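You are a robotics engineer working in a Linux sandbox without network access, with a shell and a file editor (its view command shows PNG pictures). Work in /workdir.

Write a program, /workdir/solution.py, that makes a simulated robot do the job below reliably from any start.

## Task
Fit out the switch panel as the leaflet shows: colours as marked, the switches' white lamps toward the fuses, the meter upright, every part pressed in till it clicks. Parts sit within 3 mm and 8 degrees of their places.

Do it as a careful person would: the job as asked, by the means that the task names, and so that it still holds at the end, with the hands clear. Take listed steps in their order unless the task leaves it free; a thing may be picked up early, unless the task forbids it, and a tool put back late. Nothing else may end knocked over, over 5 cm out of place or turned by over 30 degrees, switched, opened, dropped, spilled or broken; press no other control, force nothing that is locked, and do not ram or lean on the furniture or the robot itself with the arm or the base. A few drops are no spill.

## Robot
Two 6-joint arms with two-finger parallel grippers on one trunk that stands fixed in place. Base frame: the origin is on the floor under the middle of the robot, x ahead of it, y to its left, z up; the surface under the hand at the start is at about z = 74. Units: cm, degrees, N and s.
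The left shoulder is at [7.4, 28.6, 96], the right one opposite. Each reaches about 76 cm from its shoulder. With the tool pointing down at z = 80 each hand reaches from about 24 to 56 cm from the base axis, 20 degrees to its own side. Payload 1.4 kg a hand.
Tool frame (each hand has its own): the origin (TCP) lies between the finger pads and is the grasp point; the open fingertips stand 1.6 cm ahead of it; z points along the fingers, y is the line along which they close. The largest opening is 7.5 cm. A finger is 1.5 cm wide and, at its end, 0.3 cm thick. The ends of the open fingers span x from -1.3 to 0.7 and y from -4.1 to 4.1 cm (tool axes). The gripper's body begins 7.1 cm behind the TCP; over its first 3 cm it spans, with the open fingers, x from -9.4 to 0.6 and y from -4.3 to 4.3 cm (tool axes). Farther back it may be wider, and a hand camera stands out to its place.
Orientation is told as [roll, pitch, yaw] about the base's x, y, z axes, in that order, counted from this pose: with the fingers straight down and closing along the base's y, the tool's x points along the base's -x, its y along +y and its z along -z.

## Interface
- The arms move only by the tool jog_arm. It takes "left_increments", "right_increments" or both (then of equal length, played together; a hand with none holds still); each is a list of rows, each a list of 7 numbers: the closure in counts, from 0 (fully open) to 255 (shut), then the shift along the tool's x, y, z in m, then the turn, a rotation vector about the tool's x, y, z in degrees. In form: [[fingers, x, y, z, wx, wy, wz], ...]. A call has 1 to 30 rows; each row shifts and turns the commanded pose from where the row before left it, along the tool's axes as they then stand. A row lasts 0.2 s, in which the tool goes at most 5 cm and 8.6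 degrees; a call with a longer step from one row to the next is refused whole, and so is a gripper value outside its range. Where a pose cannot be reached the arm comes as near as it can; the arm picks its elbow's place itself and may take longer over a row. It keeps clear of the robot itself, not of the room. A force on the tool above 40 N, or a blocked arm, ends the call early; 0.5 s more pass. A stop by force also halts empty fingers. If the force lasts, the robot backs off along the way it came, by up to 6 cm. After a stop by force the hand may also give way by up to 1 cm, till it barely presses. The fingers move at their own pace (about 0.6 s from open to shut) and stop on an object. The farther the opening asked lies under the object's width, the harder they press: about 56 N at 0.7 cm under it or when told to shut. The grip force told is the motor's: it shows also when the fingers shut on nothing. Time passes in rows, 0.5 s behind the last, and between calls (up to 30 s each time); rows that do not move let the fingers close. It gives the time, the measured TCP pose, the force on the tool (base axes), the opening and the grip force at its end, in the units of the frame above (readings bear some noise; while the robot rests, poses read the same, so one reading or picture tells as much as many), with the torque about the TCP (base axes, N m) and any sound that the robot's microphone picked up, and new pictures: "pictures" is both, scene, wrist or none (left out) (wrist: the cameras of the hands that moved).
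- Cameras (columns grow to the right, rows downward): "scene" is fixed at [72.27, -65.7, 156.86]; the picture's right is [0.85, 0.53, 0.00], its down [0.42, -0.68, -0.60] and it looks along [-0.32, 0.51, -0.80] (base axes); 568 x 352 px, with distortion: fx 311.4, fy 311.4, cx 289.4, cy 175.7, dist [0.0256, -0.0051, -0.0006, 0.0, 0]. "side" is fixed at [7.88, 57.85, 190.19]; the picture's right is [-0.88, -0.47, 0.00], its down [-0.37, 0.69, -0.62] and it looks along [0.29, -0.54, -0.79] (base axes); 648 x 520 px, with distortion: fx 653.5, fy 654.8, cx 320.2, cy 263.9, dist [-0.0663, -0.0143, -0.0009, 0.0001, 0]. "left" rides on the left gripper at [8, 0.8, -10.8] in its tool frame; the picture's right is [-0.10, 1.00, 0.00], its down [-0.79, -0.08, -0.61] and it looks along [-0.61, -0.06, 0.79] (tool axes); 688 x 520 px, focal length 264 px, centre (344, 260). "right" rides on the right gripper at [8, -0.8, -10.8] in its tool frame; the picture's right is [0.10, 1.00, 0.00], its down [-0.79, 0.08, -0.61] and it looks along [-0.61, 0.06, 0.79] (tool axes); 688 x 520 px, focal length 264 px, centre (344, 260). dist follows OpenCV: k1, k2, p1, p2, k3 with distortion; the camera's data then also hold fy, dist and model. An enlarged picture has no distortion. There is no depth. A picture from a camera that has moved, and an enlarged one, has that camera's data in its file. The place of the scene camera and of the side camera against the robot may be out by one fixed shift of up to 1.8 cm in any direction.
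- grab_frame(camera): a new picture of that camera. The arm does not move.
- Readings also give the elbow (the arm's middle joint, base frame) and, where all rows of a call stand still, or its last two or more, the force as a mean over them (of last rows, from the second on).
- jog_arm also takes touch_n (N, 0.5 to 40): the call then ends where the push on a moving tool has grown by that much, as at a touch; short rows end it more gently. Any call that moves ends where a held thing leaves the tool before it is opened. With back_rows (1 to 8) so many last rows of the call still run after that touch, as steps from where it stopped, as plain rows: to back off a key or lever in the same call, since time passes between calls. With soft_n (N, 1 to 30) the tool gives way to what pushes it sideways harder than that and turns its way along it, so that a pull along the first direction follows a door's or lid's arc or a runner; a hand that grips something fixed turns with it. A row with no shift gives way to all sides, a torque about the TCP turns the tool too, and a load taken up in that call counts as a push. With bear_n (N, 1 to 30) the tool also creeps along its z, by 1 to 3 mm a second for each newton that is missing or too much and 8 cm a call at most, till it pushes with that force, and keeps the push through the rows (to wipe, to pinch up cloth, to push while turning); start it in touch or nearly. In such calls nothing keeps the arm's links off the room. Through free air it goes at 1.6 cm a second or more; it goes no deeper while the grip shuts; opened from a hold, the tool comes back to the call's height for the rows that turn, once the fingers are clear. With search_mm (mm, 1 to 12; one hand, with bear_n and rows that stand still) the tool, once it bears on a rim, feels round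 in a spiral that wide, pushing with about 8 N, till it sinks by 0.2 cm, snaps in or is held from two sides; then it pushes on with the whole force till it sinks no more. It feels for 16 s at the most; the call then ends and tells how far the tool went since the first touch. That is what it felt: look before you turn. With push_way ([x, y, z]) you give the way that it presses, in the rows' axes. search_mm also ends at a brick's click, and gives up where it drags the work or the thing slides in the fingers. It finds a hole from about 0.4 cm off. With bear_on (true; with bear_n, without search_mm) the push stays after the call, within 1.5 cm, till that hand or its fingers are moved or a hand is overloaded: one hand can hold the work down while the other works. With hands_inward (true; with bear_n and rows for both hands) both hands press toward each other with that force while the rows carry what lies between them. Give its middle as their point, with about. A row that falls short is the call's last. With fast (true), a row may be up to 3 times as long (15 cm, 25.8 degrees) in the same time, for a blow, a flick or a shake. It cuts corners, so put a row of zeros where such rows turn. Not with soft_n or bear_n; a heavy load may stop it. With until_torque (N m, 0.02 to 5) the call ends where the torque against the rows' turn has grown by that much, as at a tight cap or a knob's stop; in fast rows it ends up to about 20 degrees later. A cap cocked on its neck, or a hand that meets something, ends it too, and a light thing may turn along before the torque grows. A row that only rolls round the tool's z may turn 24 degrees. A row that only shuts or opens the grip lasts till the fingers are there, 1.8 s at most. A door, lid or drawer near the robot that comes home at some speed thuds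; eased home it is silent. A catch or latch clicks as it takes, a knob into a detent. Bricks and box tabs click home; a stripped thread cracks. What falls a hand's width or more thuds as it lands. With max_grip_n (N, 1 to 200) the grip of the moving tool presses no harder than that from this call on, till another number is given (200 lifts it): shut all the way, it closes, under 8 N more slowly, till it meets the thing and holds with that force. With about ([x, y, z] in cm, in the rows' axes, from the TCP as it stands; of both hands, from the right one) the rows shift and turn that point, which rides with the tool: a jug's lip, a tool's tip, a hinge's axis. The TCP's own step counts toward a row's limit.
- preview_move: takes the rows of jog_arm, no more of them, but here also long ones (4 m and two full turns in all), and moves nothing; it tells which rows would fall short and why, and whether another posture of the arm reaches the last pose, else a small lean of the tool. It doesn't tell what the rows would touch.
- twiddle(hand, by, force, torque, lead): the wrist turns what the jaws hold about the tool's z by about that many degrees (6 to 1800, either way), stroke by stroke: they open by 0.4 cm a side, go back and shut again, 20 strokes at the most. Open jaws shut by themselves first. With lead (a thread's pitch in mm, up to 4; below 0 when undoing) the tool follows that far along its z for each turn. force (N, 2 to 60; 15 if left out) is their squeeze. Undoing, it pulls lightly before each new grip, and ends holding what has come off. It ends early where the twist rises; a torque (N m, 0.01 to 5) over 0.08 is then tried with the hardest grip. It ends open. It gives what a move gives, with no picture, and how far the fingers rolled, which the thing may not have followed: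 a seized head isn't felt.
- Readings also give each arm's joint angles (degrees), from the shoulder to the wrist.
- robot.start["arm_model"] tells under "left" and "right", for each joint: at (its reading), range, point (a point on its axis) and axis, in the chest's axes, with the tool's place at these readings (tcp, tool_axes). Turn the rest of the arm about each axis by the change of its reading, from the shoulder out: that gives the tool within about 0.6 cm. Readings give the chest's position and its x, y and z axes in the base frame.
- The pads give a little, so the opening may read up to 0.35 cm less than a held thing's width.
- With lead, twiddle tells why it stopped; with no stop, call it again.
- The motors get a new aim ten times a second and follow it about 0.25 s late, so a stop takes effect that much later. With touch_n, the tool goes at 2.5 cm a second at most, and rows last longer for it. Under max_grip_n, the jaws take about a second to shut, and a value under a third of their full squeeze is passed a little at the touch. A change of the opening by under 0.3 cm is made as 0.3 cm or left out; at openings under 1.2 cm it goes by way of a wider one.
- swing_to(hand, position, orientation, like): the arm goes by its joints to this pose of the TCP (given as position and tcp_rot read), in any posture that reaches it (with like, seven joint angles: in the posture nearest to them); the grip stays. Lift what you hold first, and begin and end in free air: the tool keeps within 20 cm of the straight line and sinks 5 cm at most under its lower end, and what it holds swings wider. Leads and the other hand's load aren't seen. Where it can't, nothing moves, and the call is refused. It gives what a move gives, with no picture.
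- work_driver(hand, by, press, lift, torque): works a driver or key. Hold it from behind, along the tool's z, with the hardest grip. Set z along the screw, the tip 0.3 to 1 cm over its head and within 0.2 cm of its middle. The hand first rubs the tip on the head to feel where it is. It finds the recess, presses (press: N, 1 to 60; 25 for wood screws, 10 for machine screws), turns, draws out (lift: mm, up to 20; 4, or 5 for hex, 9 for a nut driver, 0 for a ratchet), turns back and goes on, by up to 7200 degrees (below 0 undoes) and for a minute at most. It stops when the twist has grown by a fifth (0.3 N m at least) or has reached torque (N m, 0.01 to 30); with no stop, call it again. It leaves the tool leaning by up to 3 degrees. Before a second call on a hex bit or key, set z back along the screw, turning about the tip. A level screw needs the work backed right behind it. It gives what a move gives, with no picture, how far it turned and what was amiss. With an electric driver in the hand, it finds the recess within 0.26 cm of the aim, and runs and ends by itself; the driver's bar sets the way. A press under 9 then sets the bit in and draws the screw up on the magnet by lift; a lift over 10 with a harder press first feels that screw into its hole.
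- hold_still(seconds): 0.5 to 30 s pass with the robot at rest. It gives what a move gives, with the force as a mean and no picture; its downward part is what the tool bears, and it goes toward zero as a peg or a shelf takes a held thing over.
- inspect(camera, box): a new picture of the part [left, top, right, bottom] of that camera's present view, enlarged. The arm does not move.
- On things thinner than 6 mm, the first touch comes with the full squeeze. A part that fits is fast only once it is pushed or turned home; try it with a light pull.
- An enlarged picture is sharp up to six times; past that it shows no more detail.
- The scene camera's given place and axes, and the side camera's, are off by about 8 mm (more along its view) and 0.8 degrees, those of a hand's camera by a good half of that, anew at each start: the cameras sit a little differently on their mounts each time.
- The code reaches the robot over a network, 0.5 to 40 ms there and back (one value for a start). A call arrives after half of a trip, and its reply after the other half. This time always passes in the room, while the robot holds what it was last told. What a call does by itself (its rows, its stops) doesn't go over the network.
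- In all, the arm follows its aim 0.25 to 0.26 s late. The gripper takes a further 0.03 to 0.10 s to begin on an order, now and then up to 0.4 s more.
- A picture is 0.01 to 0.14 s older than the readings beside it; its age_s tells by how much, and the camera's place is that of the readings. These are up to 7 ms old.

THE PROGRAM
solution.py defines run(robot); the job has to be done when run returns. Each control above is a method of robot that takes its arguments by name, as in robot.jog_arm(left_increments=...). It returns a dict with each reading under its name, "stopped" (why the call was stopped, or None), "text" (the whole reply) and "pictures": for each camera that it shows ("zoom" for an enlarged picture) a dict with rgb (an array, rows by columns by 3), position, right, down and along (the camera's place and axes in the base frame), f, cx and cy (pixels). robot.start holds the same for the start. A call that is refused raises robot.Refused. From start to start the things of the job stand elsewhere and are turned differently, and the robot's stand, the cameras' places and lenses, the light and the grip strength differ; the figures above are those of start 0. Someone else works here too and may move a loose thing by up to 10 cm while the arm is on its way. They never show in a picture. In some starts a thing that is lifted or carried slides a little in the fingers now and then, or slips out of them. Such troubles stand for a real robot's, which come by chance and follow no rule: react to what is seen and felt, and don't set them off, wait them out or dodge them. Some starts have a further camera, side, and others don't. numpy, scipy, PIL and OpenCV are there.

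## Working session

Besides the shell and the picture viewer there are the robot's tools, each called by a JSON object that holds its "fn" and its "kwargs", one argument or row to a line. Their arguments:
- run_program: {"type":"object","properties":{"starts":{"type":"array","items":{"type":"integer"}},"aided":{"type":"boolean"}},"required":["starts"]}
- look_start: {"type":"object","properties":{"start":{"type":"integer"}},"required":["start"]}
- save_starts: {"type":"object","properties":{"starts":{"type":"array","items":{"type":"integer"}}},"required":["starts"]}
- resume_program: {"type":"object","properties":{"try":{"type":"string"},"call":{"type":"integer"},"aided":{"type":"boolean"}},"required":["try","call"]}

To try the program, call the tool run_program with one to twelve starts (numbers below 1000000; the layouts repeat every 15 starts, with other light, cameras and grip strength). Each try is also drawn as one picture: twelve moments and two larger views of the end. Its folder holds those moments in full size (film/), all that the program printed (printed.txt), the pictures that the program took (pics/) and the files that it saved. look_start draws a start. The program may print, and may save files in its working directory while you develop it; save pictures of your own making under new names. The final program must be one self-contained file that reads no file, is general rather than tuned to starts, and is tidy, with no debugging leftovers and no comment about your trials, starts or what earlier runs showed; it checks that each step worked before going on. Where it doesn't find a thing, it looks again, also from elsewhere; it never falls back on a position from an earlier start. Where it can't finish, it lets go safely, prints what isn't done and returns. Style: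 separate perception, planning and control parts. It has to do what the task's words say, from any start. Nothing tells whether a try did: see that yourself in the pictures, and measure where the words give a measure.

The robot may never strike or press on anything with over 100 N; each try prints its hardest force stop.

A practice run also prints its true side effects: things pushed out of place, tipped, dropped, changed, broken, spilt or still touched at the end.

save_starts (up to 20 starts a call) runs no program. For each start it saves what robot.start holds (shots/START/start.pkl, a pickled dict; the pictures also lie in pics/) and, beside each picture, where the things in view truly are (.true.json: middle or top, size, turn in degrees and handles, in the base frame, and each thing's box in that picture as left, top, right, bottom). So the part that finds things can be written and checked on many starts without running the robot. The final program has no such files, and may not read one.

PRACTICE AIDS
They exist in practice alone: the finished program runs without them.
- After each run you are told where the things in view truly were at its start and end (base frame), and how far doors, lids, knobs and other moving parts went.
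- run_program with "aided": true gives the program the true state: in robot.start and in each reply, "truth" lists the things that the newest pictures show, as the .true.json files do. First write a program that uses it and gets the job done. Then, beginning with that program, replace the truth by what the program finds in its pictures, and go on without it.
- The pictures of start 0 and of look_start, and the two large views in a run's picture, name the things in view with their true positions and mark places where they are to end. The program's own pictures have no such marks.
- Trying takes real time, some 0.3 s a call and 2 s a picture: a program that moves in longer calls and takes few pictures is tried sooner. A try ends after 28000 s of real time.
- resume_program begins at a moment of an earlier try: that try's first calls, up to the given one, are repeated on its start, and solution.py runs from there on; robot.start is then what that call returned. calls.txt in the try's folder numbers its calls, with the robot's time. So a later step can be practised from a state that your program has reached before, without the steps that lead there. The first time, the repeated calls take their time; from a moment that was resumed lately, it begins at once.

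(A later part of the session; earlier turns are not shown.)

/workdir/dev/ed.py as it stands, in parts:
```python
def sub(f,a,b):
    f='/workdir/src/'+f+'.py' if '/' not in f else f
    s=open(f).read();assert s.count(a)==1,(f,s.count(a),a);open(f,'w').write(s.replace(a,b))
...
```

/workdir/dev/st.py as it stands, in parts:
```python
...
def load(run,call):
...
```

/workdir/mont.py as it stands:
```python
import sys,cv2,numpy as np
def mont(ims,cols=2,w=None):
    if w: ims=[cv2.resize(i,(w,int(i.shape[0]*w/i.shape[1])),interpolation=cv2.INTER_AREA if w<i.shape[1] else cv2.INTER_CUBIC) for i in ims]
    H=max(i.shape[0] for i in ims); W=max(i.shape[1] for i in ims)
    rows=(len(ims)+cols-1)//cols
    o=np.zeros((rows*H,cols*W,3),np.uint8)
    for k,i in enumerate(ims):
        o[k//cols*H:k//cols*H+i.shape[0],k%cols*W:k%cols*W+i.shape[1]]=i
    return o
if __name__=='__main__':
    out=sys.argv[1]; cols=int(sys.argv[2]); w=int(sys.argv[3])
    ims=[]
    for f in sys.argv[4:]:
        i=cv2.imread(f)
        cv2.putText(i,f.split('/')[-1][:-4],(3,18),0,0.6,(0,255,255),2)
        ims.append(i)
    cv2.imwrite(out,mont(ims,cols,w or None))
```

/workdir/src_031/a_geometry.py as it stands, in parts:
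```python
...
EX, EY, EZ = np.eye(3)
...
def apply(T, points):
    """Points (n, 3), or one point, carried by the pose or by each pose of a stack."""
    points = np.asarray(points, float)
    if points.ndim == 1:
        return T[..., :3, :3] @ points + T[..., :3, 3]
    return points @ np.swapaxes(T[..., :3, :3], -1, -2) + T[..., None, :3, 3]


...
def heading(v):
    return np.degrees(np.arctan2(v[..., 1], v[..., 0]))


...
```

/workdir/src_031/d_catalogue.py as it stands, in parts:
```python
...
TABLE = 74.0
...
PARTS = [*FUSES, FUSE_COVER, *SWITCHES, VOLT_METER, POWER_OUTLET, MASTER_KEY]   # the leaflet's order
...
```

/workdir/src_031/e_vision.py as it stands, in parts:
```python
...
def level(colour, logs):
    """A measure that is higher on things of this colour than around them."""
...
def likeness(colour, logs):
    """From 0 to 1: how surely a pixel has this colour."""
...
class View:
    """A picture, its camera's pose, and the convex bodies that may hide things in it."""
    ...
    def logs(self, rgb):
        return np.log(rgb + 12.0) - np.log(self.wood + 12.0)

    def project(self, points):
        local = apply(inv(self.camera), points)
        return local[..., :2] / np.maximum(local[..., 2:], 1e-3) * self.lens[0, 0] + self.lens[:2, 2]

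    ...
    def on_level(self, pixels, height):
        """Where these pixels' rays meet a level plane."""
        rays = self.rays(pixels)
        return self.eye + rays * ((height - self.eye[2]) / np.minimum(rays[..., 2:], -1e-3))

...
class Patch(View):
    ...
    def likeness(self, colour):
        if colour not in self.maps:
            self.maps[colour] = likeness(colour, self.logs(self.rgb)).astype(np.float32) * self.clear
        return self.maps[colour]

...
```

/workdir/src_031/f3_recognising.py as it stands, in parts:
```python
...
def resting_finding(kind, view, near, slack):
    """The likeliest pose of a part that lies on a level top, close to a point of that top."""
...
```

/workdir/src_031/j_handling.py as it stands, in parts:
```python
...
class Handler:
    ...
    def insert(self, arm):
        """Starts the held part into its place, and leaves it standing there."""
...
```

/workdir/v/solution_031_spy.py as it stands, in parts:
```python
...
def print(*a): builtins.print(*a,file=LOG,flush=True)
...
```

```bash
cd /workdir && cat src/f3_recognising.py src/f2_finding.py
```

```text
# =============================================================================================
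# Perception: telling the parts and their poses, on the bench, in the hand and in the panel
# =============================================================================================

# How far a pose may stray from the expected one: degrees about three axes, then cm along them.
RESTING = [1.5, 1.5, 15, 1, 1, 0.1]
STAYING = [1, 1, 8, 0.5, 0.5, 0.2]
LEANING = [25, 25, 25, 1, 1, 0.3]
GRIPPED = [0.3, 0.3, 0.3, 0.02, 0.02, 0.02]
PINCHED = [2, 4, 2, 0.25, 0.1, 0.25]
SLIPPED = [12, 25, 12, 0.6, 0.2, 0.6]
PLUGGED = [4, 4, 2, 0.12, 0.12, 0.8]


class Finding:
    """A part's pose as fitted to a view, and how well outlines and colours bear it out.

    Where it is known which part to expect, very good outlines do without the colours.
    """

    def __init__(self, kind, guess, view, spread, reach=0.4, least_support=0.1, known=False, **options):
        reaches = [r for r in (0.7, 0.4, 0.25, 0.12, 0.07, 0.05) if r <= reach]
        fit = fit_shape(kind.shape, guess, [view], spread, reaches, **options)
        patch = patch_for(kind.shape, view, apply(fit.pose, kind.shape.centre), 0.3, 2)
        self.kind, self.pose, self.share = kind, fit.pose, fit.share * (fit.count > 25)
        self.support, self.in_sight = patch.support(kind.shape, fit.pose)
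        self.score = (self.support + self.share) / 2 * ramp(self.in_sight, 0, 0.3)
        outlined = known and self.share > (0.74 if kind.clear else 0.8)
        self.sure = outlined or self.share > 0.68 and self.support > least_support


def best_of(findings):
    return max(findings, key=lambda finding: finding.score, default=None)


def either_way(kind, T):
    """The pose, and for a part with a mark also the pose with the mark at the other end."""
    return [T, T @ turn(EZ, 180)] if kind.marked else [T]


def leaning_finding(kind, guesses, view, height):
    """The best fit of a part that leans on something, with its foot at this height."""
    tilts = [np.eye(4)] + [turn(rot(angle * EZ) @ EX, 22) for angle in range(0, 360, 60)]
    finding = best_of(Finding(kind, about(apply(T, kind.shape.centre), tilt) @ T, view, LEANING)
                      for T in guesses for tilt in tilts)
    finding = Finding(kind, finding.pose, view, LEANING)
    ray = apply(finding.pose, kind.shape.centre) - view.eye
    finding.pose = shift(ray / ray[2] * (height - foot_of(kind, finding.pose))) @ finding.pose
    return finding


def resting_finding(kind, view, near, slack):
    """The likeliest pose of a part that lies on a level top, close to a point of that top."""
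    guesses = rough_poses(kind.shape, kind.rests, view, near, slack, count=6)
    findings = sorted((Finding(kind, T, view, RESTING) for T in guesses), key=lambda f: -f.score)
    best = findings[0]
    if best.support < 0:
        return best
    slides = (-1.2, -0.6, 0, 0.6, 1.2) if kind.shape.radius > 5 else (0,)
    best = best_of([best] + [Finding(kind, T @ shift(slide * EX), view, RESTING)
                             for T in either_way(kind, best.pose) for slide in slides])
    if best.share < 0.8 and best.support > 0.25:
        leaning = leaning_finding(kind, [finding.pose for finding in findings[:3]], view, near[2])
        if leaning.share > max(best.share + 0.15, 0.8):
            return leaning
    return best


def recognise(kinds, view, point, slack, tops):
    """The part of these kinds that the view shows near a point, on the table or on one of the tops.

    tops are pairs of a height and the convex body whose top it is.
    """
    nears = [view.on_level(view.project(point), height + 0.6) - 0.6 * EZ for height, _ in tops]
    nears = [near for near, (_, planes) in zip(nears, tops)
             if depth_in(planes, near - 0.2 * EZ) > -slack / 2]
    nears.append(view.on_level(view.project(point), TABLE + 0.6) - 0.6 * EZ)
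    findings = [resting_finding(kind, view, near, slack + 0.3 * kind.shape.radius)
                for kind in kinds for near in nears]

    def borne(finding):
        x, y, _ = apply(finding.pose, finding.kind.shape.centre)
        under = [height for height, planes in tops if depth_in(planes, [x, y, height - 0.2]) > 0]
        return abs(foot_of(finding.kind, finding.pose) - max(under, default=TABLE)) < 0.6

    return best_of(finding for finding in findings if finding.sure and finding.in_sight > 0.5 and borne(finding))


def track(kind, guess, view):
    """The fit of a part that has stayed about where it was."""
    _, slid = patch_for(kind.shape, view, apply(guess, kind.shape.centre), 1.4).slide(kind.shape, guess)
    return best_of(Finding(kind, T, view, STAYING, reach, known=True) for T in (guess, slid) for reach in (0.25, 0.7))


def pinched(kind, in_hand, grasp, square):
    """A part's pose in the hand after the jaws have centred it, and maybe squared it up."""
    along = in_hand[1, :3]
    axis = np.sign(along) * (np.abs(along) == np.abs(along).max())
    planned = angle_between(grasp[:3, 1], axis) < 1
    T = about(TIP, pose(align(in_hand[:3, :3] @ axis, EY))) @ in_hand if square or planned else in_hand
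    return shift(-apply(T, apply(grasp, TIP) if planned else kind.shape.centre)[1] * EY) @ T


def held_finding(kind, guess, view, tool):
    """The fit of a part in the hand; it may have slid or swung, and its colours may be in shade."""
    options = dict(least_support=-0.6, known=True, axes=tool[:3, :3])
    best = best_of(Finding(kind, guess, view, PINCHED, reach, **options) for reach in (0.25, 0.7))
    if best.share < 0.8:
        moves = [nudge(twist * size) for twist in np.diag([0, 18, 0, 0.5, 0, 0.5])[[1, 3, 5]] for size in (-2, -1, 1, 2)]
        other = best_of(Finding(kind, tool @ about(TIP, move) @ inv(tool) @ guess, view, SLIPPED, **options) for move in moves)
        if other.sure and other.score > best.score + 0.1:
            return other
    unmoved = Finding(kind, guess, view, GRIPPED, 0.12, **options)
    return unmoved if unmoved.sure and unmoved.share > best.share - 0.06 else best


def plugged_finding(kind, panel, view):
    """The fit of a part that stands in its place in the panel, at whatever depth."""
    guesses = [panel @ kind.mouth @ shift(-depth * EZ) for depth in np.arange(kind.depth, 0, -0.35)]
    return best_of(Finding(kind, T, view, PLUGGED, 0.25, known=kind.clear, axes=panel[:3, :3]) for T in guesses)


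def stands_in(kind, T):
    """Whether a part with this pose in the panel's frame has gone into its place, and straight."""
    slant = np.abs(T[2, :2])
    depth = kind.mouth[2, 3] - T[2, 3]
    return np.all((slant < 0.12) & (slant * kind.plug < 0.38)) and depth > (0.08 if kind.flat else 0.2)


def stuck_finding(kind, panel, view):
    """The fit of a part that has stuck at a slant in the mouth of its place."""
    return best_of(Finding(kind, panel @ kind.mouth @ turn(axis, angle) @ shift(-0.2 * EZ), view, LEANING)
                   for axis in (EX, EY) for angle in (-24, -12, 12, 24))


def near_panel(panel, view):
    """The panel's pose as this view shows it, if it has stayed about where it was; else None."""
    for spread, reaches, least in (([0.6, 0.6, 1.2, 0.4, 0.4, 0.15], (0.25, 0.12, 0.07), 35),
                                   ([0.6, 0.6, 4, 1.5, 1.5, 0.15], (1.5, 1, 0.7, 0.4, 0.25, 0.12, 0.07), 55)):
        fit = fit_shape(PANEL, panel, [view], spread, reaches)
        if fit.count > least and fit.share > np.interp(fit.count, [50, 100], [0.8, 0.62]):
            return fit.pose
    return None


def settled(kind, T):
    """The pose in which a part that is let go in this pose, just over the table, comes to rest."""
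    rest = rest_pose(kind.shape, -T[2, :3])
    tipped = align(T[:3, :3] @ rest[2, :3], EZ) @ T[:3, :3]
    return pose(tipped @ rest[:3, :3].T, [*apply(T, kind.shape.centre)[:2], TABLE]) @ rest


def grounded(kind, T):
    """A part's pose as seen, rid of the slight errors that would have it hang over the table or sink in."""
    foot = foot_of(kind, T) - TABLE
    if abs(foot) > 0.7:
        return T
    rest = settled(kind, T)
    return rest if angle_between(rest[2, :3], T[2, :3]) < 6 else shift(-foot * EZ) @ T
# =============================================================================================
# Perception: finding things on the bench
# =============================================================================================

MAP_STEP = 0.25
MAP_X, MAP_Y = np.arange(20, 92, MAP_STEP), np.arange(-74, 60, MAP_STEP)


def map_points(height):
    return np.stack(np.broadcast_arrays(MAP_X[:, None], MAP_Y, height), axis=-1)


def level_map(view, height, blinds=()):
    """The view's colours on a level grid over the bench, and where the view shows that grid."""
    points = map_points(height)
    seen = view.with_blinds(blinds).shows(points.reshape(-1, 3), grown=0.4).reshape(points.shape[:2])
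    return view.logs(view.sample(np.clip(view.project(points), -9, 9999))), seen


def find_panel(shape, view):
    """The fit of the panel, as far as it is fitted out, in a wide view; or None."""
    logs, seen = level_map(view, TABLE + PANEL_HEIGHT)
    dark = likeness("black", logs) * seen * (MAP_X[:, None] > 28) * (MAP_X[:, None] < 72)
    dark = cv2.GaussianBlur(dark.astype(np.float32), (0, 0), 5 / MAP_STEP)
    near = map_points(TABLE)[np.unravel_index(dark.argmax(), dark.shape)]
    fits = [fit_shape(shape, guess, [view], [5, 5, 8, 3, 3, 3], (1.5, 1, 0.7, 0.4, 0.25, 0.15))
            for guess in rough_poses(shape, [shift(PANEL_HEIGHT * EZ)], view, near, 7, count=3)]
    best = max(fits, key=lambda fit: fit.share * (fit.count > 150))
    return best if best.share > 0.5 and best.count > 150 else None


def best_placement(evidence, pattern, radius, yaws):
    """The pose on the bench at which a pattern of weights, a function of x and y, scores best."""
    line = np.arange(-radius, radius + MAP_STEP / 2, MAP_STEP)
    grid = np.stack(np.broadcast_arrays(line[:, None], line, 0), axis=-1)
    placements = []
    for yaw in yaws:
        x, y, _ = np.moveaxis(grid @ rot(yaw * EZ), -1, 0)
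        weights = pattern(x, y).astype(np.float32)
        scores = cv2.filter2D(evidence.astype(np.float32), -1, weights, borderType=cv2.BORDER_CONSTANT)
        cell = np.unravel_index(scores.argmax(), scores.shape)
        placements.append((scores[cell], pose(rot(yaw * EZ), [MAP_X[cell[0]], MAP_Y[cell[1]], TABLE])))
    return max(placements, key=lambda placement: placement[0])


def find_leaflet(views):
    """The pose of the leaflet, from where its front meets the wood in wide views; or None."""
    logs, seen = map(np.array, zip(*[level_map(view, TABLE) for view in views]))
    bare = (likeness("timber", logs) * seen).max(axis=0)
    depth, _, width = LEAFLET.high

    def pattern(x, y):
        inside = (np.abs(x + depth - 2) < 2) & (np.abs(y) < width)
        around = (np.abs(x + depth - 0.5) < 3.5) & (np.abs(y) < width + 3) & ~inside
        return around / around.sum() - inside / inside.sum()

    score, T = best_placement((2 * bare - 1) * seen.any(axis=0), pattern, 28, np.arange(-45, 45, 1.0))
    return T @ turn(EX, 90) if score > 1.2 else None


def find_wooden_block(views, blinds):
    """The pose of the wooden block, from its row of dark slots in wide views; or None."""
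    logs, seen = map(np.array, zip(*[level_map(view, TABLE + WOODEN_BLOCK.high[2], blinds) for view in views]))
    dark = (ramp(logs[..., 1], 0.1, -0.6) * seen).sum(axis=0) / np.maximum(seen.sum(axis=0), 1)

    def pattern(x, y):
        points = np.stack([x, y, np.ones_like(x)], axis=-1)
        top, *slots = [(points @ prism.planes[:4, [0, 1, 3]].T).max(axis=-1) < 0 for prism in WOODEN_BLOCK.prisms]
        slots = np.any(slots, axis=0)
        rest = (top & ~slots) * (1 + 9 * (np.abs(y) < 0.3))
        return slots / slots.sum() - 1.5 * rest / rest.sum()

    score, T = best_placement(dark, pattern, 10, np.arange(0, 360, 2.0))
    return T if score > 0.2 else None


def find_blobs(view, colours, blinds):
    """Where a wide view shows these colours: the colour, the place, whether it lies amid wood."""
    logs = view.logs(cv2.GaussianBlur(view.rgb.astype(np.float32), (0, 0), 0.7))
    view, wooden = view.with_blinds(blinds), likeness("timber", logs)
    blobs = []
    for colour in sorted(colours):
        pixels = np.argwhere(likeness(colour, logs) > 0.4)[:, ::-1]
        points = view.on_level(pixels, TABLE + 0.6)
        kept = np.all((points[:, :2] > [MAP_X[0], MAP_Y[0]]) & (points[:, :2] < [MAP_X[-1], MAP_Y[-1]]), axis=1)
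        kept[kept] = view.shows(points[kept], grown=0.3)
        pixels, points = pixels[kept], points[kept]
        mask = np.zeros(view.rgb.shape[:2], np.uint8)
        mask[pixels[:, 1], pixels[:, 0]] = 1
        labels = cv2.connectedComponents(cv2.dilate(mask, np.ones((5, 5))))[1]
        depths = apply(inv(view.camera), points)[:, 2]
        areas = depths ** 3 / np.linalg.norm(points - view.eye, axis=1) / view.lens[0, 0] ** 2
        owners = labels[pixels[:, 1], pixels[:, 0]]
        for label in np.unique(owners):
            area, spot = areas[owners == label].sum(), points[owners == label]
            if (0.2 if colour in TINTS else 1.5) < area < 70 and np.ptp(spot, axis=0).max() < 24:
                inner, outer = (cv2.dilate(np.uint8(labels == label), np.ones((n, n))) for n in (9, 17))
                blobs.append((area, colour, spot.mean(axis=0), wooden[outer > inner].mean() > 0.3))
    return [blob[1:] for blob in sorted(blobs, key=lambda blob: (blob[1] not in TINTS, -blob[0]))]
```

```bash
cd /workdir && R=runs/031_start42 && python3 mont.py v/a.png 3 1200 $R/f014.jpg $R/f015.jpg $R/f068.jpg $R/f073.jpg $R/f084.jpg $R/f085.jpg; cat src/e_vision.py
```

```text
# =============================================================================================
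# Perception: pictures, colours, and the fitting of shapes
# =============================================================================================

# Tints, told by log(red / green) and log(blue / green) against the bench's wood:
# direction and its tolerance in degrees, and the strength from which the tint counts.
TINTS = {"red": (0, 28, 0.5), "orange": (-60, 17, 0.45), "yellow": (-90, 11, 0.5),
         "green": (198, 28, 0.45), "blue": (126, 24, 0.8)}
NEUTRAL = np.array([-0.2, 0.33])
WOOD = np.array([190.0, 152.0, 106.0])


def wood_colour(rgb):
    hsv = cv2.cvtColor(rgb, cv2.COLOR_RGB2HSV)
    wooden = cv2.inRange(hsv, (9, 60, 70), (25, 180, 255)) > 0
    return np.median(rgb[wooden], axis=0) if wooden.mean() > 0.1 else WOOD


def level(colour, logs):
    """A measure that is higher on things of this colour than around them."""
    red, green, blue = np.moveaxis(logs, -1, 0)
    if colour in TINTS:
        way = np.radians(TINTS[colour][0])
        return (red - green) * np.cos(way) + (blue - green) * np.sin(way)
    if colour in ("black", "hole"):
        return -np.maximum(np.maximum(red, green - 0.2), blue - 0.55)
    if colour == "white":
        return np.minimum(np.minimum(red + 0.55, green + 0.35), blue)
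    if colour == "timber":
        return 2 * green
    return 2 * (blue - 0.6 * red)


def likeness(colour, logs):
    """From 0 to 1: how surely a pixel has this colour."""
    red, green, blue = np.moveaxis(logs, -1, 0)
    tint = np.stack([red - green, blue - green], axis=-1)
    if colour in TINTS:
        way, tolerance, strength = TINTS[colour]
        off = np.abs((heading(tint) - way + 180) % 360 - 180)
        return (ramp(level(colour, logs), 0.6 * strength, 1.4 * strength)
                * ramp(off, 1.4 * tolerance, 0.6 * tolerance))
    grey = ramp(np.linalg.norm(tint - NEUTRAL, axis=-1), 0.36, 0.2)
    if colour == "hole":
        return ramp(level(colour, logs), 0.8, 1.3)
    if colour == "black":
        darkness = level(colour, logs)
        return np.maximum(ramp(darkness, 1.0, 1.4), grey * ramp(darkness, 0.3, 0.7))
    if colour == "timber":
        return ramp(np.linalg.norm(tint, axis=-1), 0.25, 0.12) * ramp(green, -0.9, -0.5)
    return grey * (ramp(green, -0.4, 0.0) if colour == "white" else ramp(green, -0.9, -0.5))


class View:
    """A picture, its camera's pose, and the convex bodies that may hide things in it."""

    def __init__(self, rgb, lens, camera, wood, blinds=()):
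        self.rgb, self.lens, self.camera, self.wood = rgb, lens, camera, wood
        self.blinds = list(blinds)
        self.eye = camera[:3, 3]
        self.size = np.array(rgb.shape[1::-1])

    def with_blinds(self, blinds):
        return View(self.rgb, self.lens, self.camera, self.wood, self.blinds + list(blinds))

    def logs(self, rgb):
        return np.log(rgb + 12.0) - np.log(self.wood + 12.0)

    def project(self, points):
        local = apply(inv(self.camera), points)
        return local[..., :2] / np.maximum(local[..., 2:], 1e-3) * self.lens[0, 0] + self.lens[:2, 2]

    def rays(self, pixels):
        flat = (np.asarray(pixels, float) - self.lens[:2, 2]) / self.lens[0, 0]
        return unit(np.concatenate([flat, np.ones_like(flat[..., :1])], -1) @ self.camera[:3, :3].T)

    def on_level(self, pixels, height):
        """Where these pixels' rays meet a level plane."""
        rays = self.rays(pixels)
        return self.eye + rays * ((height - self.eye[2]) / np.minimum(rays[..., 2:], -1e-3))

    def shows(self, points, border=2.0, grown=0.1):
        pixels = self.project(points)
        seen = np.all((pixels > border) & (pixels < self.size - 1 - border), axis=-1)
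        for planes in self.blinds:
            seen &= ray_entry(planes, self.eye, points, grown) > 1
        return seen

    def sample(self, pixels):
        pixels = pixels.astype(np.float32)
        if not hasattr(self, "smooth"):
            self.smooth = cv2.GaussianBlur(self.rgb.astype(np.float32), (0, 0), 0.7)
        return cv2.remap(self.smooth, pixels[..., 0], pixels[..., 1], cv2.INTER_LINEAR,
                         borderMode=cv2.BORDER_REPLICATE)


def outline_points(shape, T, view):
    """The points of the shape's outlines that the view shows, with tangent, outward way, colour."""
    eye = apply(inv(T), view.eye)
    ray = unit(shape.core - eye)
    kept = np.nonzero(np.sum(ray * shape.first, axis=1) * np.sum(ray * shape.second, axis=1) < 0)[0]
    along, owner, colour = shape.along[kept], shape.owner[kept], shape.colour[kept]
    outward = unit(np.cross(along, ray[kept]))
    first, second = shape.first[kept], shape.second[kept]
    outward *= np.sign(np.sum(outward * (first + second), axis=1, keepdims=True))
    face = np.where(np.sum(outward * (first - second), axis=1, keepdims=True) > 0, first, second)
    points = shape.core[kept] + shape.bevel[kept, None] * face
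    seen = view.shows(apply(T, points)) & (np.abs(np.sum(along * ray[kept], axis=1)) < 0.99)
    for number, prism in enumerate(shape.prisms):
        if not prism.flat:
            hidden = ray_entry(prism.planes, eye, points, -0.015) < 1
            merged = np.isfinite(ray_entry(prism.planes, eye, points + 0.05 * outward))
            merged &= (colour == prism.colour) & ~shape.printed[kept]
            seen &= (owner == number) | ~(hidden | merged)
    return points[seen], along[seen], outward[seen], colour[seen]


def find_edges(shape, T, view, reach):
    """Looks across the shape's outlines, up to reach cm to each side, for the picture's edges.

    Gives the outline points, their pixel normals, the pixels found, the pixels per cm there,
    and whether an edge was found.
    """
    points, along, outward, colour = outline_points(shape, T, view)
    if not len(points):
        return points, np.zeros((0, 2)), np.zeros((0, 2)), np.zeros(0), np.zeros(0, bool)
    pixels = view.project(apply(T, points))
    tangent = unit(view.project(apply(T, points + 0.01 * along)) - pixels)
    normal = (view.project(apply(T, points + 0.01 * outward)) - pixels) / 0.01
    normal -= tangent * np.sum(normal * tangent, axis=1, keepdims=True)
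    scale, normal = np.linalg.norm(normal, axis=1), unit(normal)
    step = np.maximum(reach * scale / 14, 0.5)
    places = np.arange(-18, 19)
    lines = pixels[:, None] + (step[:, None] * places)[..., None] * normal[:, None]
    rgb = sum(view.sample(lines + side * tangent[:, None]) for side in (-1.5, 0, 1.5)) / 3
    logs = view.logs(rgb)
    levels = np.zeros(rgb.shape[:2])
    for name in set(colour):
        levels[colour == name] = level(name, logs[colour == name])
    fall = -gaussian_filter1d(levels, 1.6, axis=1, order=1)
    contrast = np.linalg.norm(gaussian_filter1d(rgb, 1.4, axis=1, order=1), axis=2)
    fall[colour == "metal"] = np.abs(fall[colour == "metal"])       # it may mirror light or dark
    merit = np.sqrt(np.clip(fall, 0, None) * contrast) * np.exp(-0.5 * (places / 14) ** 2)
    rough = merit.argmax(axis=1)
    best = np.where(np.abs(places - places[rough, None]) <= 3, contrast, -1).argmax(axis=1)
    best = np.clip(best, 1, len(places) - 2)
    rows = np.arange(len(points))
    before, peak, after = (contrast[rows, best + k] for k in (-1, 0, 1))
    fine = np.clip(0.5 * (before - after) / np.minimum(before - 2 * peak + after, -1e-6), -1, 1)
    found = (peak >= np.maximum(before, after)) & (peak > 1.2) & (fall[rows, rough] > 0.02)
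    found &= np.abs(places[best]) < 16
    return points, normal, pixels + ((places[best] + fine) * step)[:, None] * normal, scale, found


class Fit:
    """A fitted pose, its information matrix, and the share of the outlines that bear it out."""

    def __init__(self, T, information, share, count):
        self.pose, self.information, self.share, self.count = T, information, share, count


def fit_shape(shape, guess, views, spread, reaches=(0.4, 0.25, 0.12, 0.07, 0.05), expected=None,
              axes=np.eye(3)):
    """Moves the shape till its outlines lie on the views' edges.

    spread tells how far the pose may lie from the expected one: degrees about the axes, then cm
    along them at the shape's centre. A seventh unknown takes up the swelling of bright or dark
    things by blur, which would otherwise pass for distance.
    """
    expected = guess if expected is None else expected
    basis = block_diag(axes, axes, 1)
    prior = basis @ np.diag(1 / np.r_[spread, 0.5] ** 2) @ basis.T
    T, swelling = guess, 0.0
    for reach in reaches:
        edges = [find_edges(shape, T, view, reach) for view in views]
        for _ in range(3):
            centre = apply(T, shape.centre)
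            rows, misses, scales = [], [], []
            for view, (points, normal, pixels, scale, found) in zip(views, edges):
                world = apply(T, points[found])
                local = apply(inv(view.camera), world)
                normal, depth = normal[found], local[:, 2:]
                slope = np.c_[normal, -np.sum(normal * local[:, :2], axis=1) / depth[:, 0]]
                slope = slope * view.lens[0, 0] / depth @ view.camera[:3, :3].T
                rows.append(np.c_[np.radians(np.cross(world - centre, slope)), slope,
                                  np.ones(len(world))])
                misses.append(np.sum((pixels[found] - view.project(world)) * normal, axis=1))
                scales.append(scale[found])
            rows, misses, scales = map(np.concatenate, (rows, misses, scales))
            noises = np.hypot(0.6, (0.008 + reach / 8) * scales)
            misses -= swelling
            weight = 1 / (noises ** 2 + misses ** 2) / 4
            information = rows.T @ (weight[:, None] * rows)
            strayed = np.r_[rotvec(T[:3, :3] @ expected[:3, :3].T),
                            centre - apply(expected, shape.centre), swelling]
            step = np.linalg.solve(information + prior, rows.T @ (weight * misses) - prior @ strayed)
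            T, swelling = about(centre, nudge(step[:6])) @ T, swelling + step[6]
    count = sum(len(found) for *_, found in edges)
    coupling = information[:6, 6]
    information = information[:6, :6] - np.outer(coupling, coupling) / (information + prior)[6, 6]
    return Fit(T, information, np.sum(np.abs(misses) < np.hypot(1.2, 0.045 * scales)) / max(count, 1), count)


class Patch(View):
    """The part of a view around a point, as a camera aimed at that point would show it."""

    def __init__(self, view, point, radius, density):
        half = int(radius * density) + 1
        focal = density * np.linalg.norm(point - view.eye)
        axes = align(view.camera[:3, 2], point - view.eye) @ view.camera[:3, :3]
        lens = np.array([[focal, 0, half], [0, focal, half], [0, 0, 1]])
        super().__init__(np.zeros((2 * half + 1,) * 2 + (3,)), lens, pose(axes, view.eye), view.wood)
        grid = np.stack(np.meshgrid(*[np.arange(2 * half + 1)] * 2), axis=-1).reshape(-1, 2)
        points = self.eye + self.rays(grid) * focal / density
        self.rgb = view.sample(view.project(points).reshape(*self.size, 2))
        self.clear = view.shows(points).reshape(self.size).astype(np.float32)
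        self.maps = {}

    def likeness(self, colour):
        if colour not in self.maps:
            self.maps[colour] = likeness(colour, self.logs(self.rgb)).astype(np.float32) * self.clear
        return self.maps[colour]

    def paint(self, shape, T):
        """For each colour the pixels where the shape would show it, and the rim around them all."""
        height = apply(inv(T), self.eye)[2]
        names = sorted(set(shape.colour))
        canvas = np.zeros(self.size, np.uint8)
        for prism in sorted(shape.prisms, key=lambda p: (
                -abs(height - np.clip(height, p.bottom, p.top)), p.flat == (height > p.top))):
            pixels = np.clip(self.project(apply(T, prism.vertices)), -2000, 2000)
            cv2.fillConvexPoly(canvas, cv2.convexHull(np.round(pixels * 8).astype(np.int32)),
                               names.index(prism.colour) + 1, shift=3)
        rim = (cv2.dilate(canvas, np.ones((7, 7))) > 0) & (canvas == 0)
        return {name: canvas == number + 1 for number, name in enumerate(names)}, rim

    def terms(self, shape, T):
        """Pairs of evidence and mask; their products add up to the support for this pose."""
        masks, rim = self.paint(shape, T)
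        terms = [(2 * self.likeness(name) - 0.7 * self.clear - 0.3, mask)
                 for name, mask in masks.items()]
        return terms + [(-self.likeness(shape.prisms[0].colour), rim)]

    def support(self, shape, T):
        """How well the colours bear the pose out, from -1 to 1, and the share of it in sight."""
        terms = self.terms(shape, T)
        body = np.any([mask for _, mask in terms[:-1]], axis=0)
        in_sight = self.clear[body].sum()
        total = sum((evidence * self.clear)[mask].sum() for evidence, mask in terms)
        return total / max(in_sight, 1), in_sight / max(body.sum(), 1)

    def slide(self, shape, T):
        """The level shift of the shape that the colours bear out best, and the support for it."""
        terms = self.terms(shape, T)
        left, top, width, height = cv2.boundingRect(terms[-1][1].astype(np.uint8))
        if not width:
            return -np.inf, T
        window = np.s_[top:top + height, left:left + width]
        total = sum(cv2.matchTemplate(evidence, mask[window].astype(np.float32), cv2.TM_CCORR)
                    for evidence, mask in terms if mask.any())
        _, best, _, corner = cv2.minMaxLoc(total)
        centre = apply(T, shape.centre)
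        moved = self.on_level(self.project(centre) + corner - [left, top], centre[2])
        return best, shift(moved - centre) @ T


def patch_for(shape, view, point, slack, fineness=1.0):
    return Patch(view, point, 1.15 * shape.radius + slack, fineness * max(24 / shape.radius, 6))


def rough_poses(shape, rests, view, near, slack, count=4):
    """The likeliest few unlike poses of a shape that rests on a level top close to a point."""
    patch = patch_for(shape, view, near + EZ * (apply(rests[0], shape.centre)[2]), slack)
    step = 12 if shape.radius < 5 else 4
    tried = []
    for rest, yaw in itertools.product(rests, range(0, 360, step)):
        tried.append(patch.slide(shape, shift(near) @ turn(EZ, yaw) @ rest))
    chosen = []
    for _, T in sorted(tried, key=lambda item: -item[0]):
        if len(chosen) < count and all(np.linalg.norm(rotvec(T[:3, :3].T @ other[:3, :3])) > 2.5 * step
                                       for other in chosen):
            chosen.append(T)
    return chosen
```

View /workdir/v/a.png

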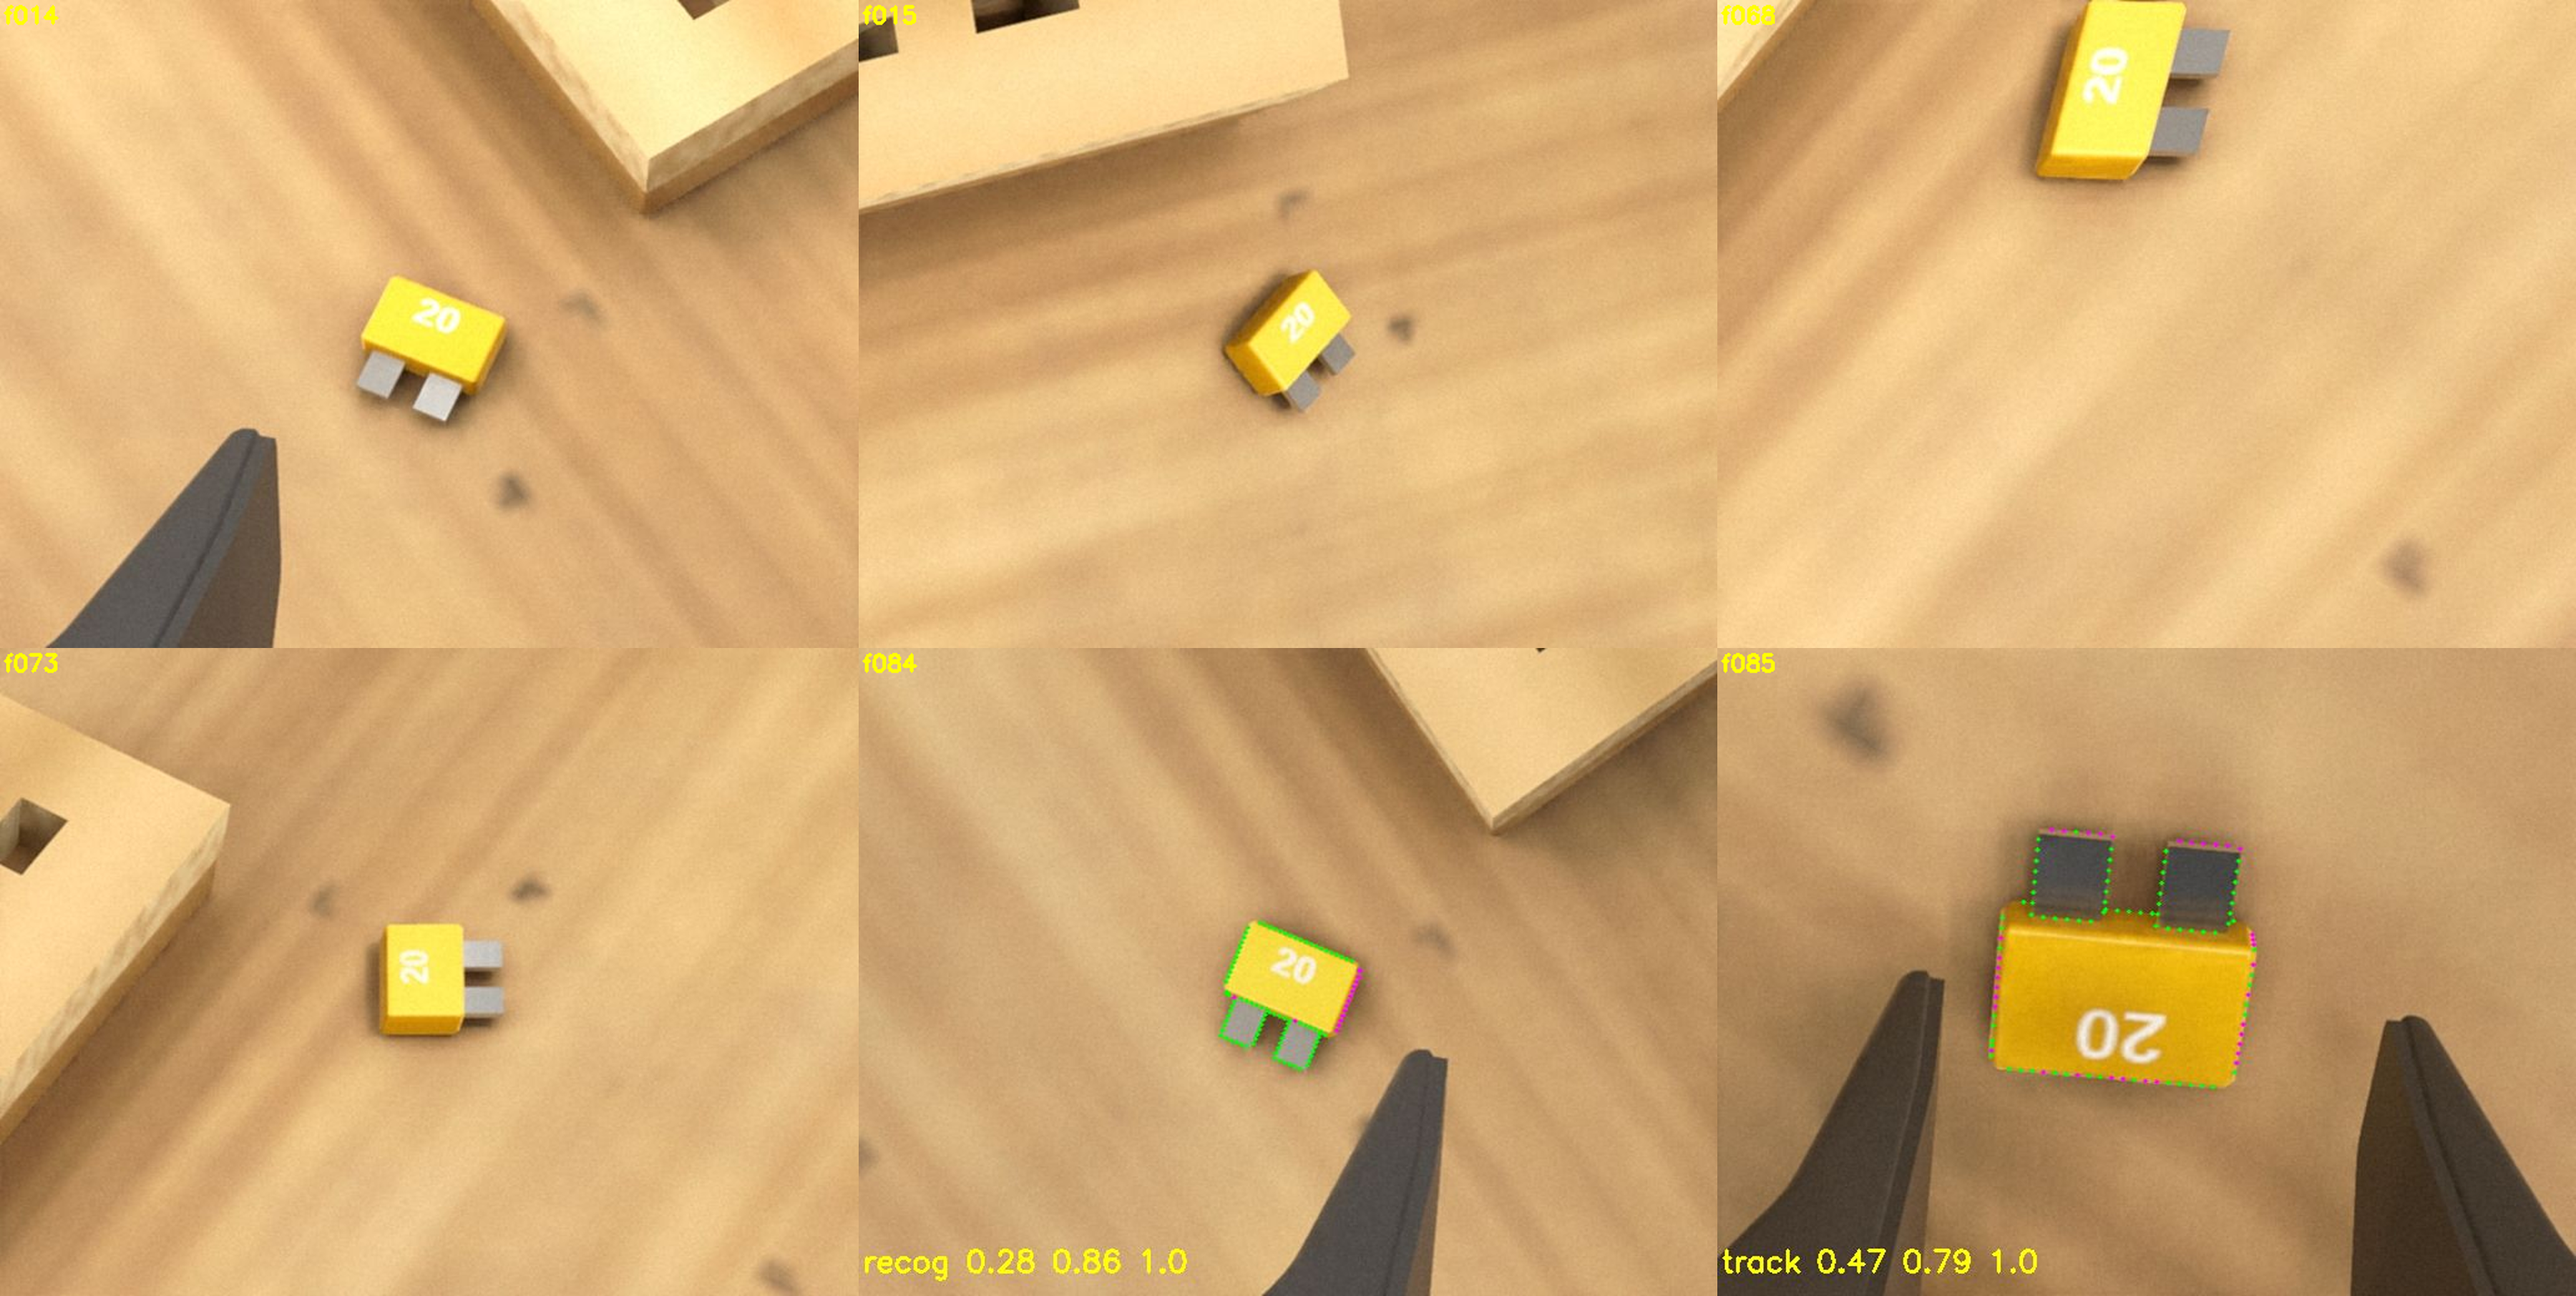

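```bash
cd /workdir && cat dev/st.py; cat > dev/r1.py <<'EOF'
import sys,pickle,glob
sys.path.insert(0,'/workdir/dev')
exec(''.join(open(f).read()+'\n' for f in sorted(glob.glob('/workdir/src/*.py'))))
np.set_printoptions(precision=2,suppress=True,linewidth=190)
K={k.name:k for k in PARTS}
for n in (14,15,16,68,69,71,73,74,75,77,78,82,83):
    name,ks,pv,rest=pickle.load(open(f'/workdir/runs/031_start42/f{n:03d}.pkl','rb'))
    v=View(*pv);k=K[ks[0]];point,slack,tops=rest
    near=v.on_level(v.project(point),TABLE+.6)-.6*EZ
    f=resting_finding(k,v,near,slack+.3*k.shape.radius)
    c=v.project(apply(f.pose,[0,0,.9])).astype(int)
    px=v.rgb[c[1]-3:c[1]+3,c[0]-3:c[0]+3].reshape(-1,3)
    hsv=cv2.cvtColor(v.rgb,cv2.COLOR_RGB2HSV);m=(hsv[...,1]>190)&(hsv[...,2]>150)
    y=np.median(v.rgb[m],axis=0);L=v.logs(y)
    print(n,f.sure,round(f.support,2),round(f.share,2),round(f.in_sight,2),'yellow',y,'wood',v.wood,'med',np.median(v.rgb.reshape(-1,3),axis=0),'head',heading(np.array([L[0]-L[1],L[2]-L[1]])).round(),likeness('yellow',L).round(2))
EOF
python3 dev/r1.py
```

```text
from dv import *
np.set_printoptions(precision=2,suppress=True,linewidth=190)
KINDS={k.name:k for k in PARTS}
def load(run,call):
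    S=pickle.load(open(f'/workdir/runs/{run}/states.pkl','rb'));st=S[max(c for c in S if c<=call)]
    s0=pickle.load(open(f'/workdir/shots/{int(run.split("start")[1])%15}/start.pkl','rb'));ch=[Chain(s0,h) for h in HANDS]
    for c in ch:
        d=st['arms'][c.hand];c.given_mount,c.foot=d['given'],d['foot'];c.set_errors(d['errors'])
    sc=Scene();nm=lambda d:{KINDS[k]:v for k,v in d.items()}
    sc.panel,sc.loose,sc.fitted,sc.lost,sc.surveyed=st['panel'],nm(st['loose']),nm(st['fitted']),nm(st['lost']),True
    sc.others={s:T for s,T in zip((LEAFLET,WOODEN_BLOCK),st['others']) if T is not None}
    return ch,sc
14 False 0.0 0.0 0.0 yellow [228. 173.  41.] wood [204. 159. 109.] med [226. 179. 123.] head -88.0 1.0
15 False -0.21 0.99 1.0 yellow [198. 136.  12.] wood [204. 159. 109.] med [225. 183. 125.] head -85.0 1.0
16 False -0.07 0.95 1.0 yellow [187. 132.  26.] wood [204. 159. 109.] med [219. 176. 121.] head -85.0 1.0
68 False 0.0 0.0 0.0 yellow [215. 150.  22.] wood [204. 159. 109.] med [236. 194. 135.] head -85.0 1.0
69 False 0.0 0.0 0.0 yellow [197. 135.  23.] wood [204. 159. 109.] med [248. 205. 142.] head -84.0 1.0
71 False -1.0 0.0 0.07 yellow [231. 168.  34.] wood [204. 159. 109.] med [237. 195. 136.] head -86.0 1.0
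73 False -0.29 0.95 1.0 yellow [196. 134.  11.] wood [204. 159. 109.] med [223. 181. 123.] head -85.0 1.0
74 False -0.24 0.97 1.0 yellow [197. 135.  14.] wood [204. 159. 109.] med [250. 201. 137.] head -85.0 1.0
75 False -0.24 0.76 0.36 yellow [227. 174.  47.] wood [204. 159. 109.] med [206. 162. 108.] head -89.0 1.0
77 False -0.26 0.36 0.12 yellow [213. 149.  21.] wood [204. 159. 109.] med [234. 193. 135.] head -85.0 1.0
78 False 0.0 0.0 0.0 yellow [193. 136.  22.] wood [204. 159. 109.] med [233. 192. 133.] head -85.0 1.0
82 False -0.28 0.97 1.0 yellow [202. 139.  15.] wood [204. 159. 109.] med [227. 184. 125.] head -85.0 1.0
83 False -0.03 0.98 1.0 yellow [178. 121.  10.] wood [204. 159. 109.] med [223. 179. 122.] head -85.0 1.0
```

```bash
cd /workdir && cat > dev/r2.py <<'EOF'
import sys,pickle,glob
sys.path.insert(0,'/workdir/dev')
exec(''.join(open(f).read()+'\n' for f in sorted(glob.glob('/workdir/src/*.py'))))
np.set_printoptions(precision=2,suppress=True,linewidth=190)
K={k.name:k for k in PARTS}
for n in (14,15,16,68,69,73,74,82,83):
    name,ks,pv,rest=pickle.load(open(f'/workdir/runs/031_start42/f{n:03d}.pkl','rb'))
    v=View(*pv);k=K[ks[0]];point,slack,tops=rest
    L=v.logs(cv2.GaussianBlur(v.rgb.astype(np.float32),(0,0),1))
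    m=(L[...,2]-L[...,1]<-.35)&(v.rgb[...,1]>195)
    y=np.median(v.rgb[m],axis=0);l=v.logs(y)
    print(n,m.sum(),y,'head',heading(np.array([l[0]-l[1],l[2]-l[1]])).round(),level('yellow',l).round(2),likeness('yellow',l).round(2))
EOF
python3 dev/r2.py; grep -h -E "(recog|track) yellow" runs/031_start*/log.txt runs/028_start*/log.txt | awk '{print $2,$3,$4,$5}' | sed 's/su//' | awk '{k=$1" "$3; n[k]++; if($4<.25) l[k]++} END{for(k in n) print k,n[k],l[k]}'
```

```text
14 4801 [255. 243.  70.] head -103.0 0.79 0.23
15 3169 [255. 238.  83.] head -105.0 0.62 0.03
16 2658 [255. 235.  74.] head -102.0 0.71 0.34
68 8205 [255. 247.  95.] head -111.0 0.54 0.0
69 3849 [255. 254. 100.] head -114.0 0.52 0.0
73 3651 [255. 237.  88.] head -106.0 0.57 0.0
74 3722 [255. 254.  86.] head -109.0 0.65 0.0
82 3768 [255. 241.  91.] head -108.0 0.55 0.0
83 3620 [255. 235.  76.] head -103.0 0.69 0.29
track fuse 196 19
recog switch 28 1
track switch 249 47
recog fuse 34 1
```

```bash
cd /workdir && for c in "orange fuse" "yellow fuse" "red fuse" "blue fuse" "yellow switch" "master key" "volt meter" "power outlet" "fuse cover"; do echo -n "$c: "; grep -h -E "recog $c" runs/031_start*/log.txt runs/028_start*/log.txt runs/027_start*/log.txt | awk '{print $5}' | sed 's/su//' | sort -n | head -8 | tr '\n' ' '; echo; done; grep -c "recognise none" runs/031_start*/log.txt runs/028_start*/log.txt | tr '\n' ' '; echo; grep -h "recognise none" runs/031_start*/log.txt runs/028_start*/log.txt | sed 's/.*none //; s/\] \[.*/]/' | sort | uniq -c | sort -rn; grep -H "missing \['" runs/031_start*/log.txt runs/028_start*/log.txt runs/027_start*/log.txt
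```

```text
orange fuse: 0.28 0.28 0.32 0.34 0.34 0.39 0.41 0.42 
yellow fuse: 0.17 0.23 0.27 0.28 0.32 0.35 0.36 0.38 
red fuse: 0.47 0.55 0.58 0.58 0.59 0.59 0.60 0.60 
blue fuse: 0.17 0.29 0.39 0.39 0.41 0.41 0.42 0.42 
yellow switch: 0.24 0.35 0.43 0.51 0.54 0.55 0.55 0.57 
master key: 0.46 0.48 0.54 0.60 0.65 0.65 0.67 0.67 
volt meter: 0.47 0.51 0.51 0.58 0.60 0.62 0.62 0.63 
power outlet: 0.63 0.64 0.66 0.67 0.68 0.68 0.69 0.70 
fuse cover: 0.14 0.21 0.23 0.28 0.31 0.34 0.34 0.35 
runs/031_start40/log.txt:13 runs/031_start41/log.txt:3 runs/031_start42/log.txt:19 runs/031_start43/log.txt:3 runs/031_start44/log.txt:5 runs/031_start45/log.txt:3 runs/031_start46/log.txt:5 runs/031_start47/log.txt:5 runs/031_start48/log.txt:7 runs/031_start49/log.txt:13 runs/031_start50/log.txt:9 runs/031_start51/log.txt:3 runs/028_start28/log.txt:1 runs/028_start29/log.txt:3 runs/028_start30/log.txt:39 runs/028_start31/log.txt:11 runs/028_start32/log.txt:3 runs/028_start33/log.txt:2 runs/028_start34/log.txt:13 runs/028_start35/log.txt:6 runs/028_start36/log.txt:4 runs/028_start37/log.txt:17 runs/028_start38/log.txt:11 runs/028_start39/log.txt:4 
     36 ['orange fuse']
     33 ['yellow fuse']
     23 ['fuse cover']
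     21 ['red fuse']
     20 ['volt meter']
     13 ['green switch']
     11 ['yellow switch']
      9 ['red switch']
      7 ['fuse cover', 'volt meter']
      7 ['blue fuse']
      6 ['yellow fuse', 'yellow switch']
      5 ['power outlet']
      5 ['master key']
      2 ['volt meter', 'power outlet']
      2 ['red fuse', 'red switch']
      2 ['blue switch']
runs/031_start42/log.txt:   -> missing ['yellow fuse']
runs/031_start42/log.txt:   -> missing ['yellow fuse']
runs/031_start42/log.txt:   -> missing ['yellow fuse']
runs/031_start42/log.txt:   -> missing ['yellow fuse']
runs/031_start49/log.txt:   -> missing ['yellow switch']
runs/028_start30/log.txt:   -> missing ['orange fuse']
runs/028_start37/log.txt:   -> missing ['red fuse']
runs/028_start37/log.txt:   -> missing ['red fuse']
runs/028_start37/log.txt:   -> missing ['red fuse']
runs/028_start38/log.txt:   -> missing ['yellow switch']
runs/028_start38/log.txt:   -> missing ['yellow switch']
runs/028_start38/log.txt:   -> missing ['yellow switch']
runs/027_start27/log.txt:   -> missing ['yellow fuse']
```

```bash
cd /workdir && python3 - <<'EOF'
import sys
sys.path.insert(0,'/workdir/dev')
from ed import *
sub('src/e_vision.py','''        return np.log(rgb + 12.0) - np.log(self.wood + 12.0)
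''','''        """Colours against the wood's. Red burns out first on warm colours; it then counts like green."""
        red, green, blue = np.moveaxis(np.log(rgb + 12.0) - np.log(self.wood + 12.0), -1, 0)
        burnt = (rgb[..., 0] > 246) & (blue < green)
        return np.stack([np.where(burnt, np.maximum(red, green), red), green, blue], axis=-1)
''')
EOF
cat dev/ed.py; python3 dev/r1.py | cut -c1-40
```

```text
def sub(f,a,b):
    f='/workdir/src/'+f+'.py' if '/' not in f else f
    s=open(f).read();assert s.count(a)==1,(f,s.count(a),a);open(f,'w').write(s.replace(a,b))
def between(f,a,b,new):
    f='/workdir/src/'+f+'.py' if '/' not in f else f
    s=open(f).read();i=s.index(a);j=s.index(b,i) if b else len(s);open(f,'w').write(s[:i]+new+s[j:])
14 True 0.6 0.86 1.0 yellow [228. 173.  
15 True 0.33 0.99 1.0 yellow [198. 136. 
16 True 0.52 0.95 1.0 yellow [187. 132. 
68 True 0.22 0.97 0.97 yellow [215. 150.
69 True 0.12 1.0 1.0 yellow [197. 135.  
71 True 0.14 0.83 1.0 yellow [231. 168. 
73 True 0.26 0.95 1.0 yellow [196. 134. 
74 True 0.45 0.97 1.0 yellow [197. 135. 
75 False -0.25 0.76 0.36 yellow [227. 17
77 True 0.22 0.97 0.94 yellow [213. 149.
78 True 0.19 0.99 1.0 yellow [193. 136. 
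82 True 0.25 0.97 1.0 yellow [202. 139. 
83 True 0.51 0.98 1.0 yellow [178. 121. 
```

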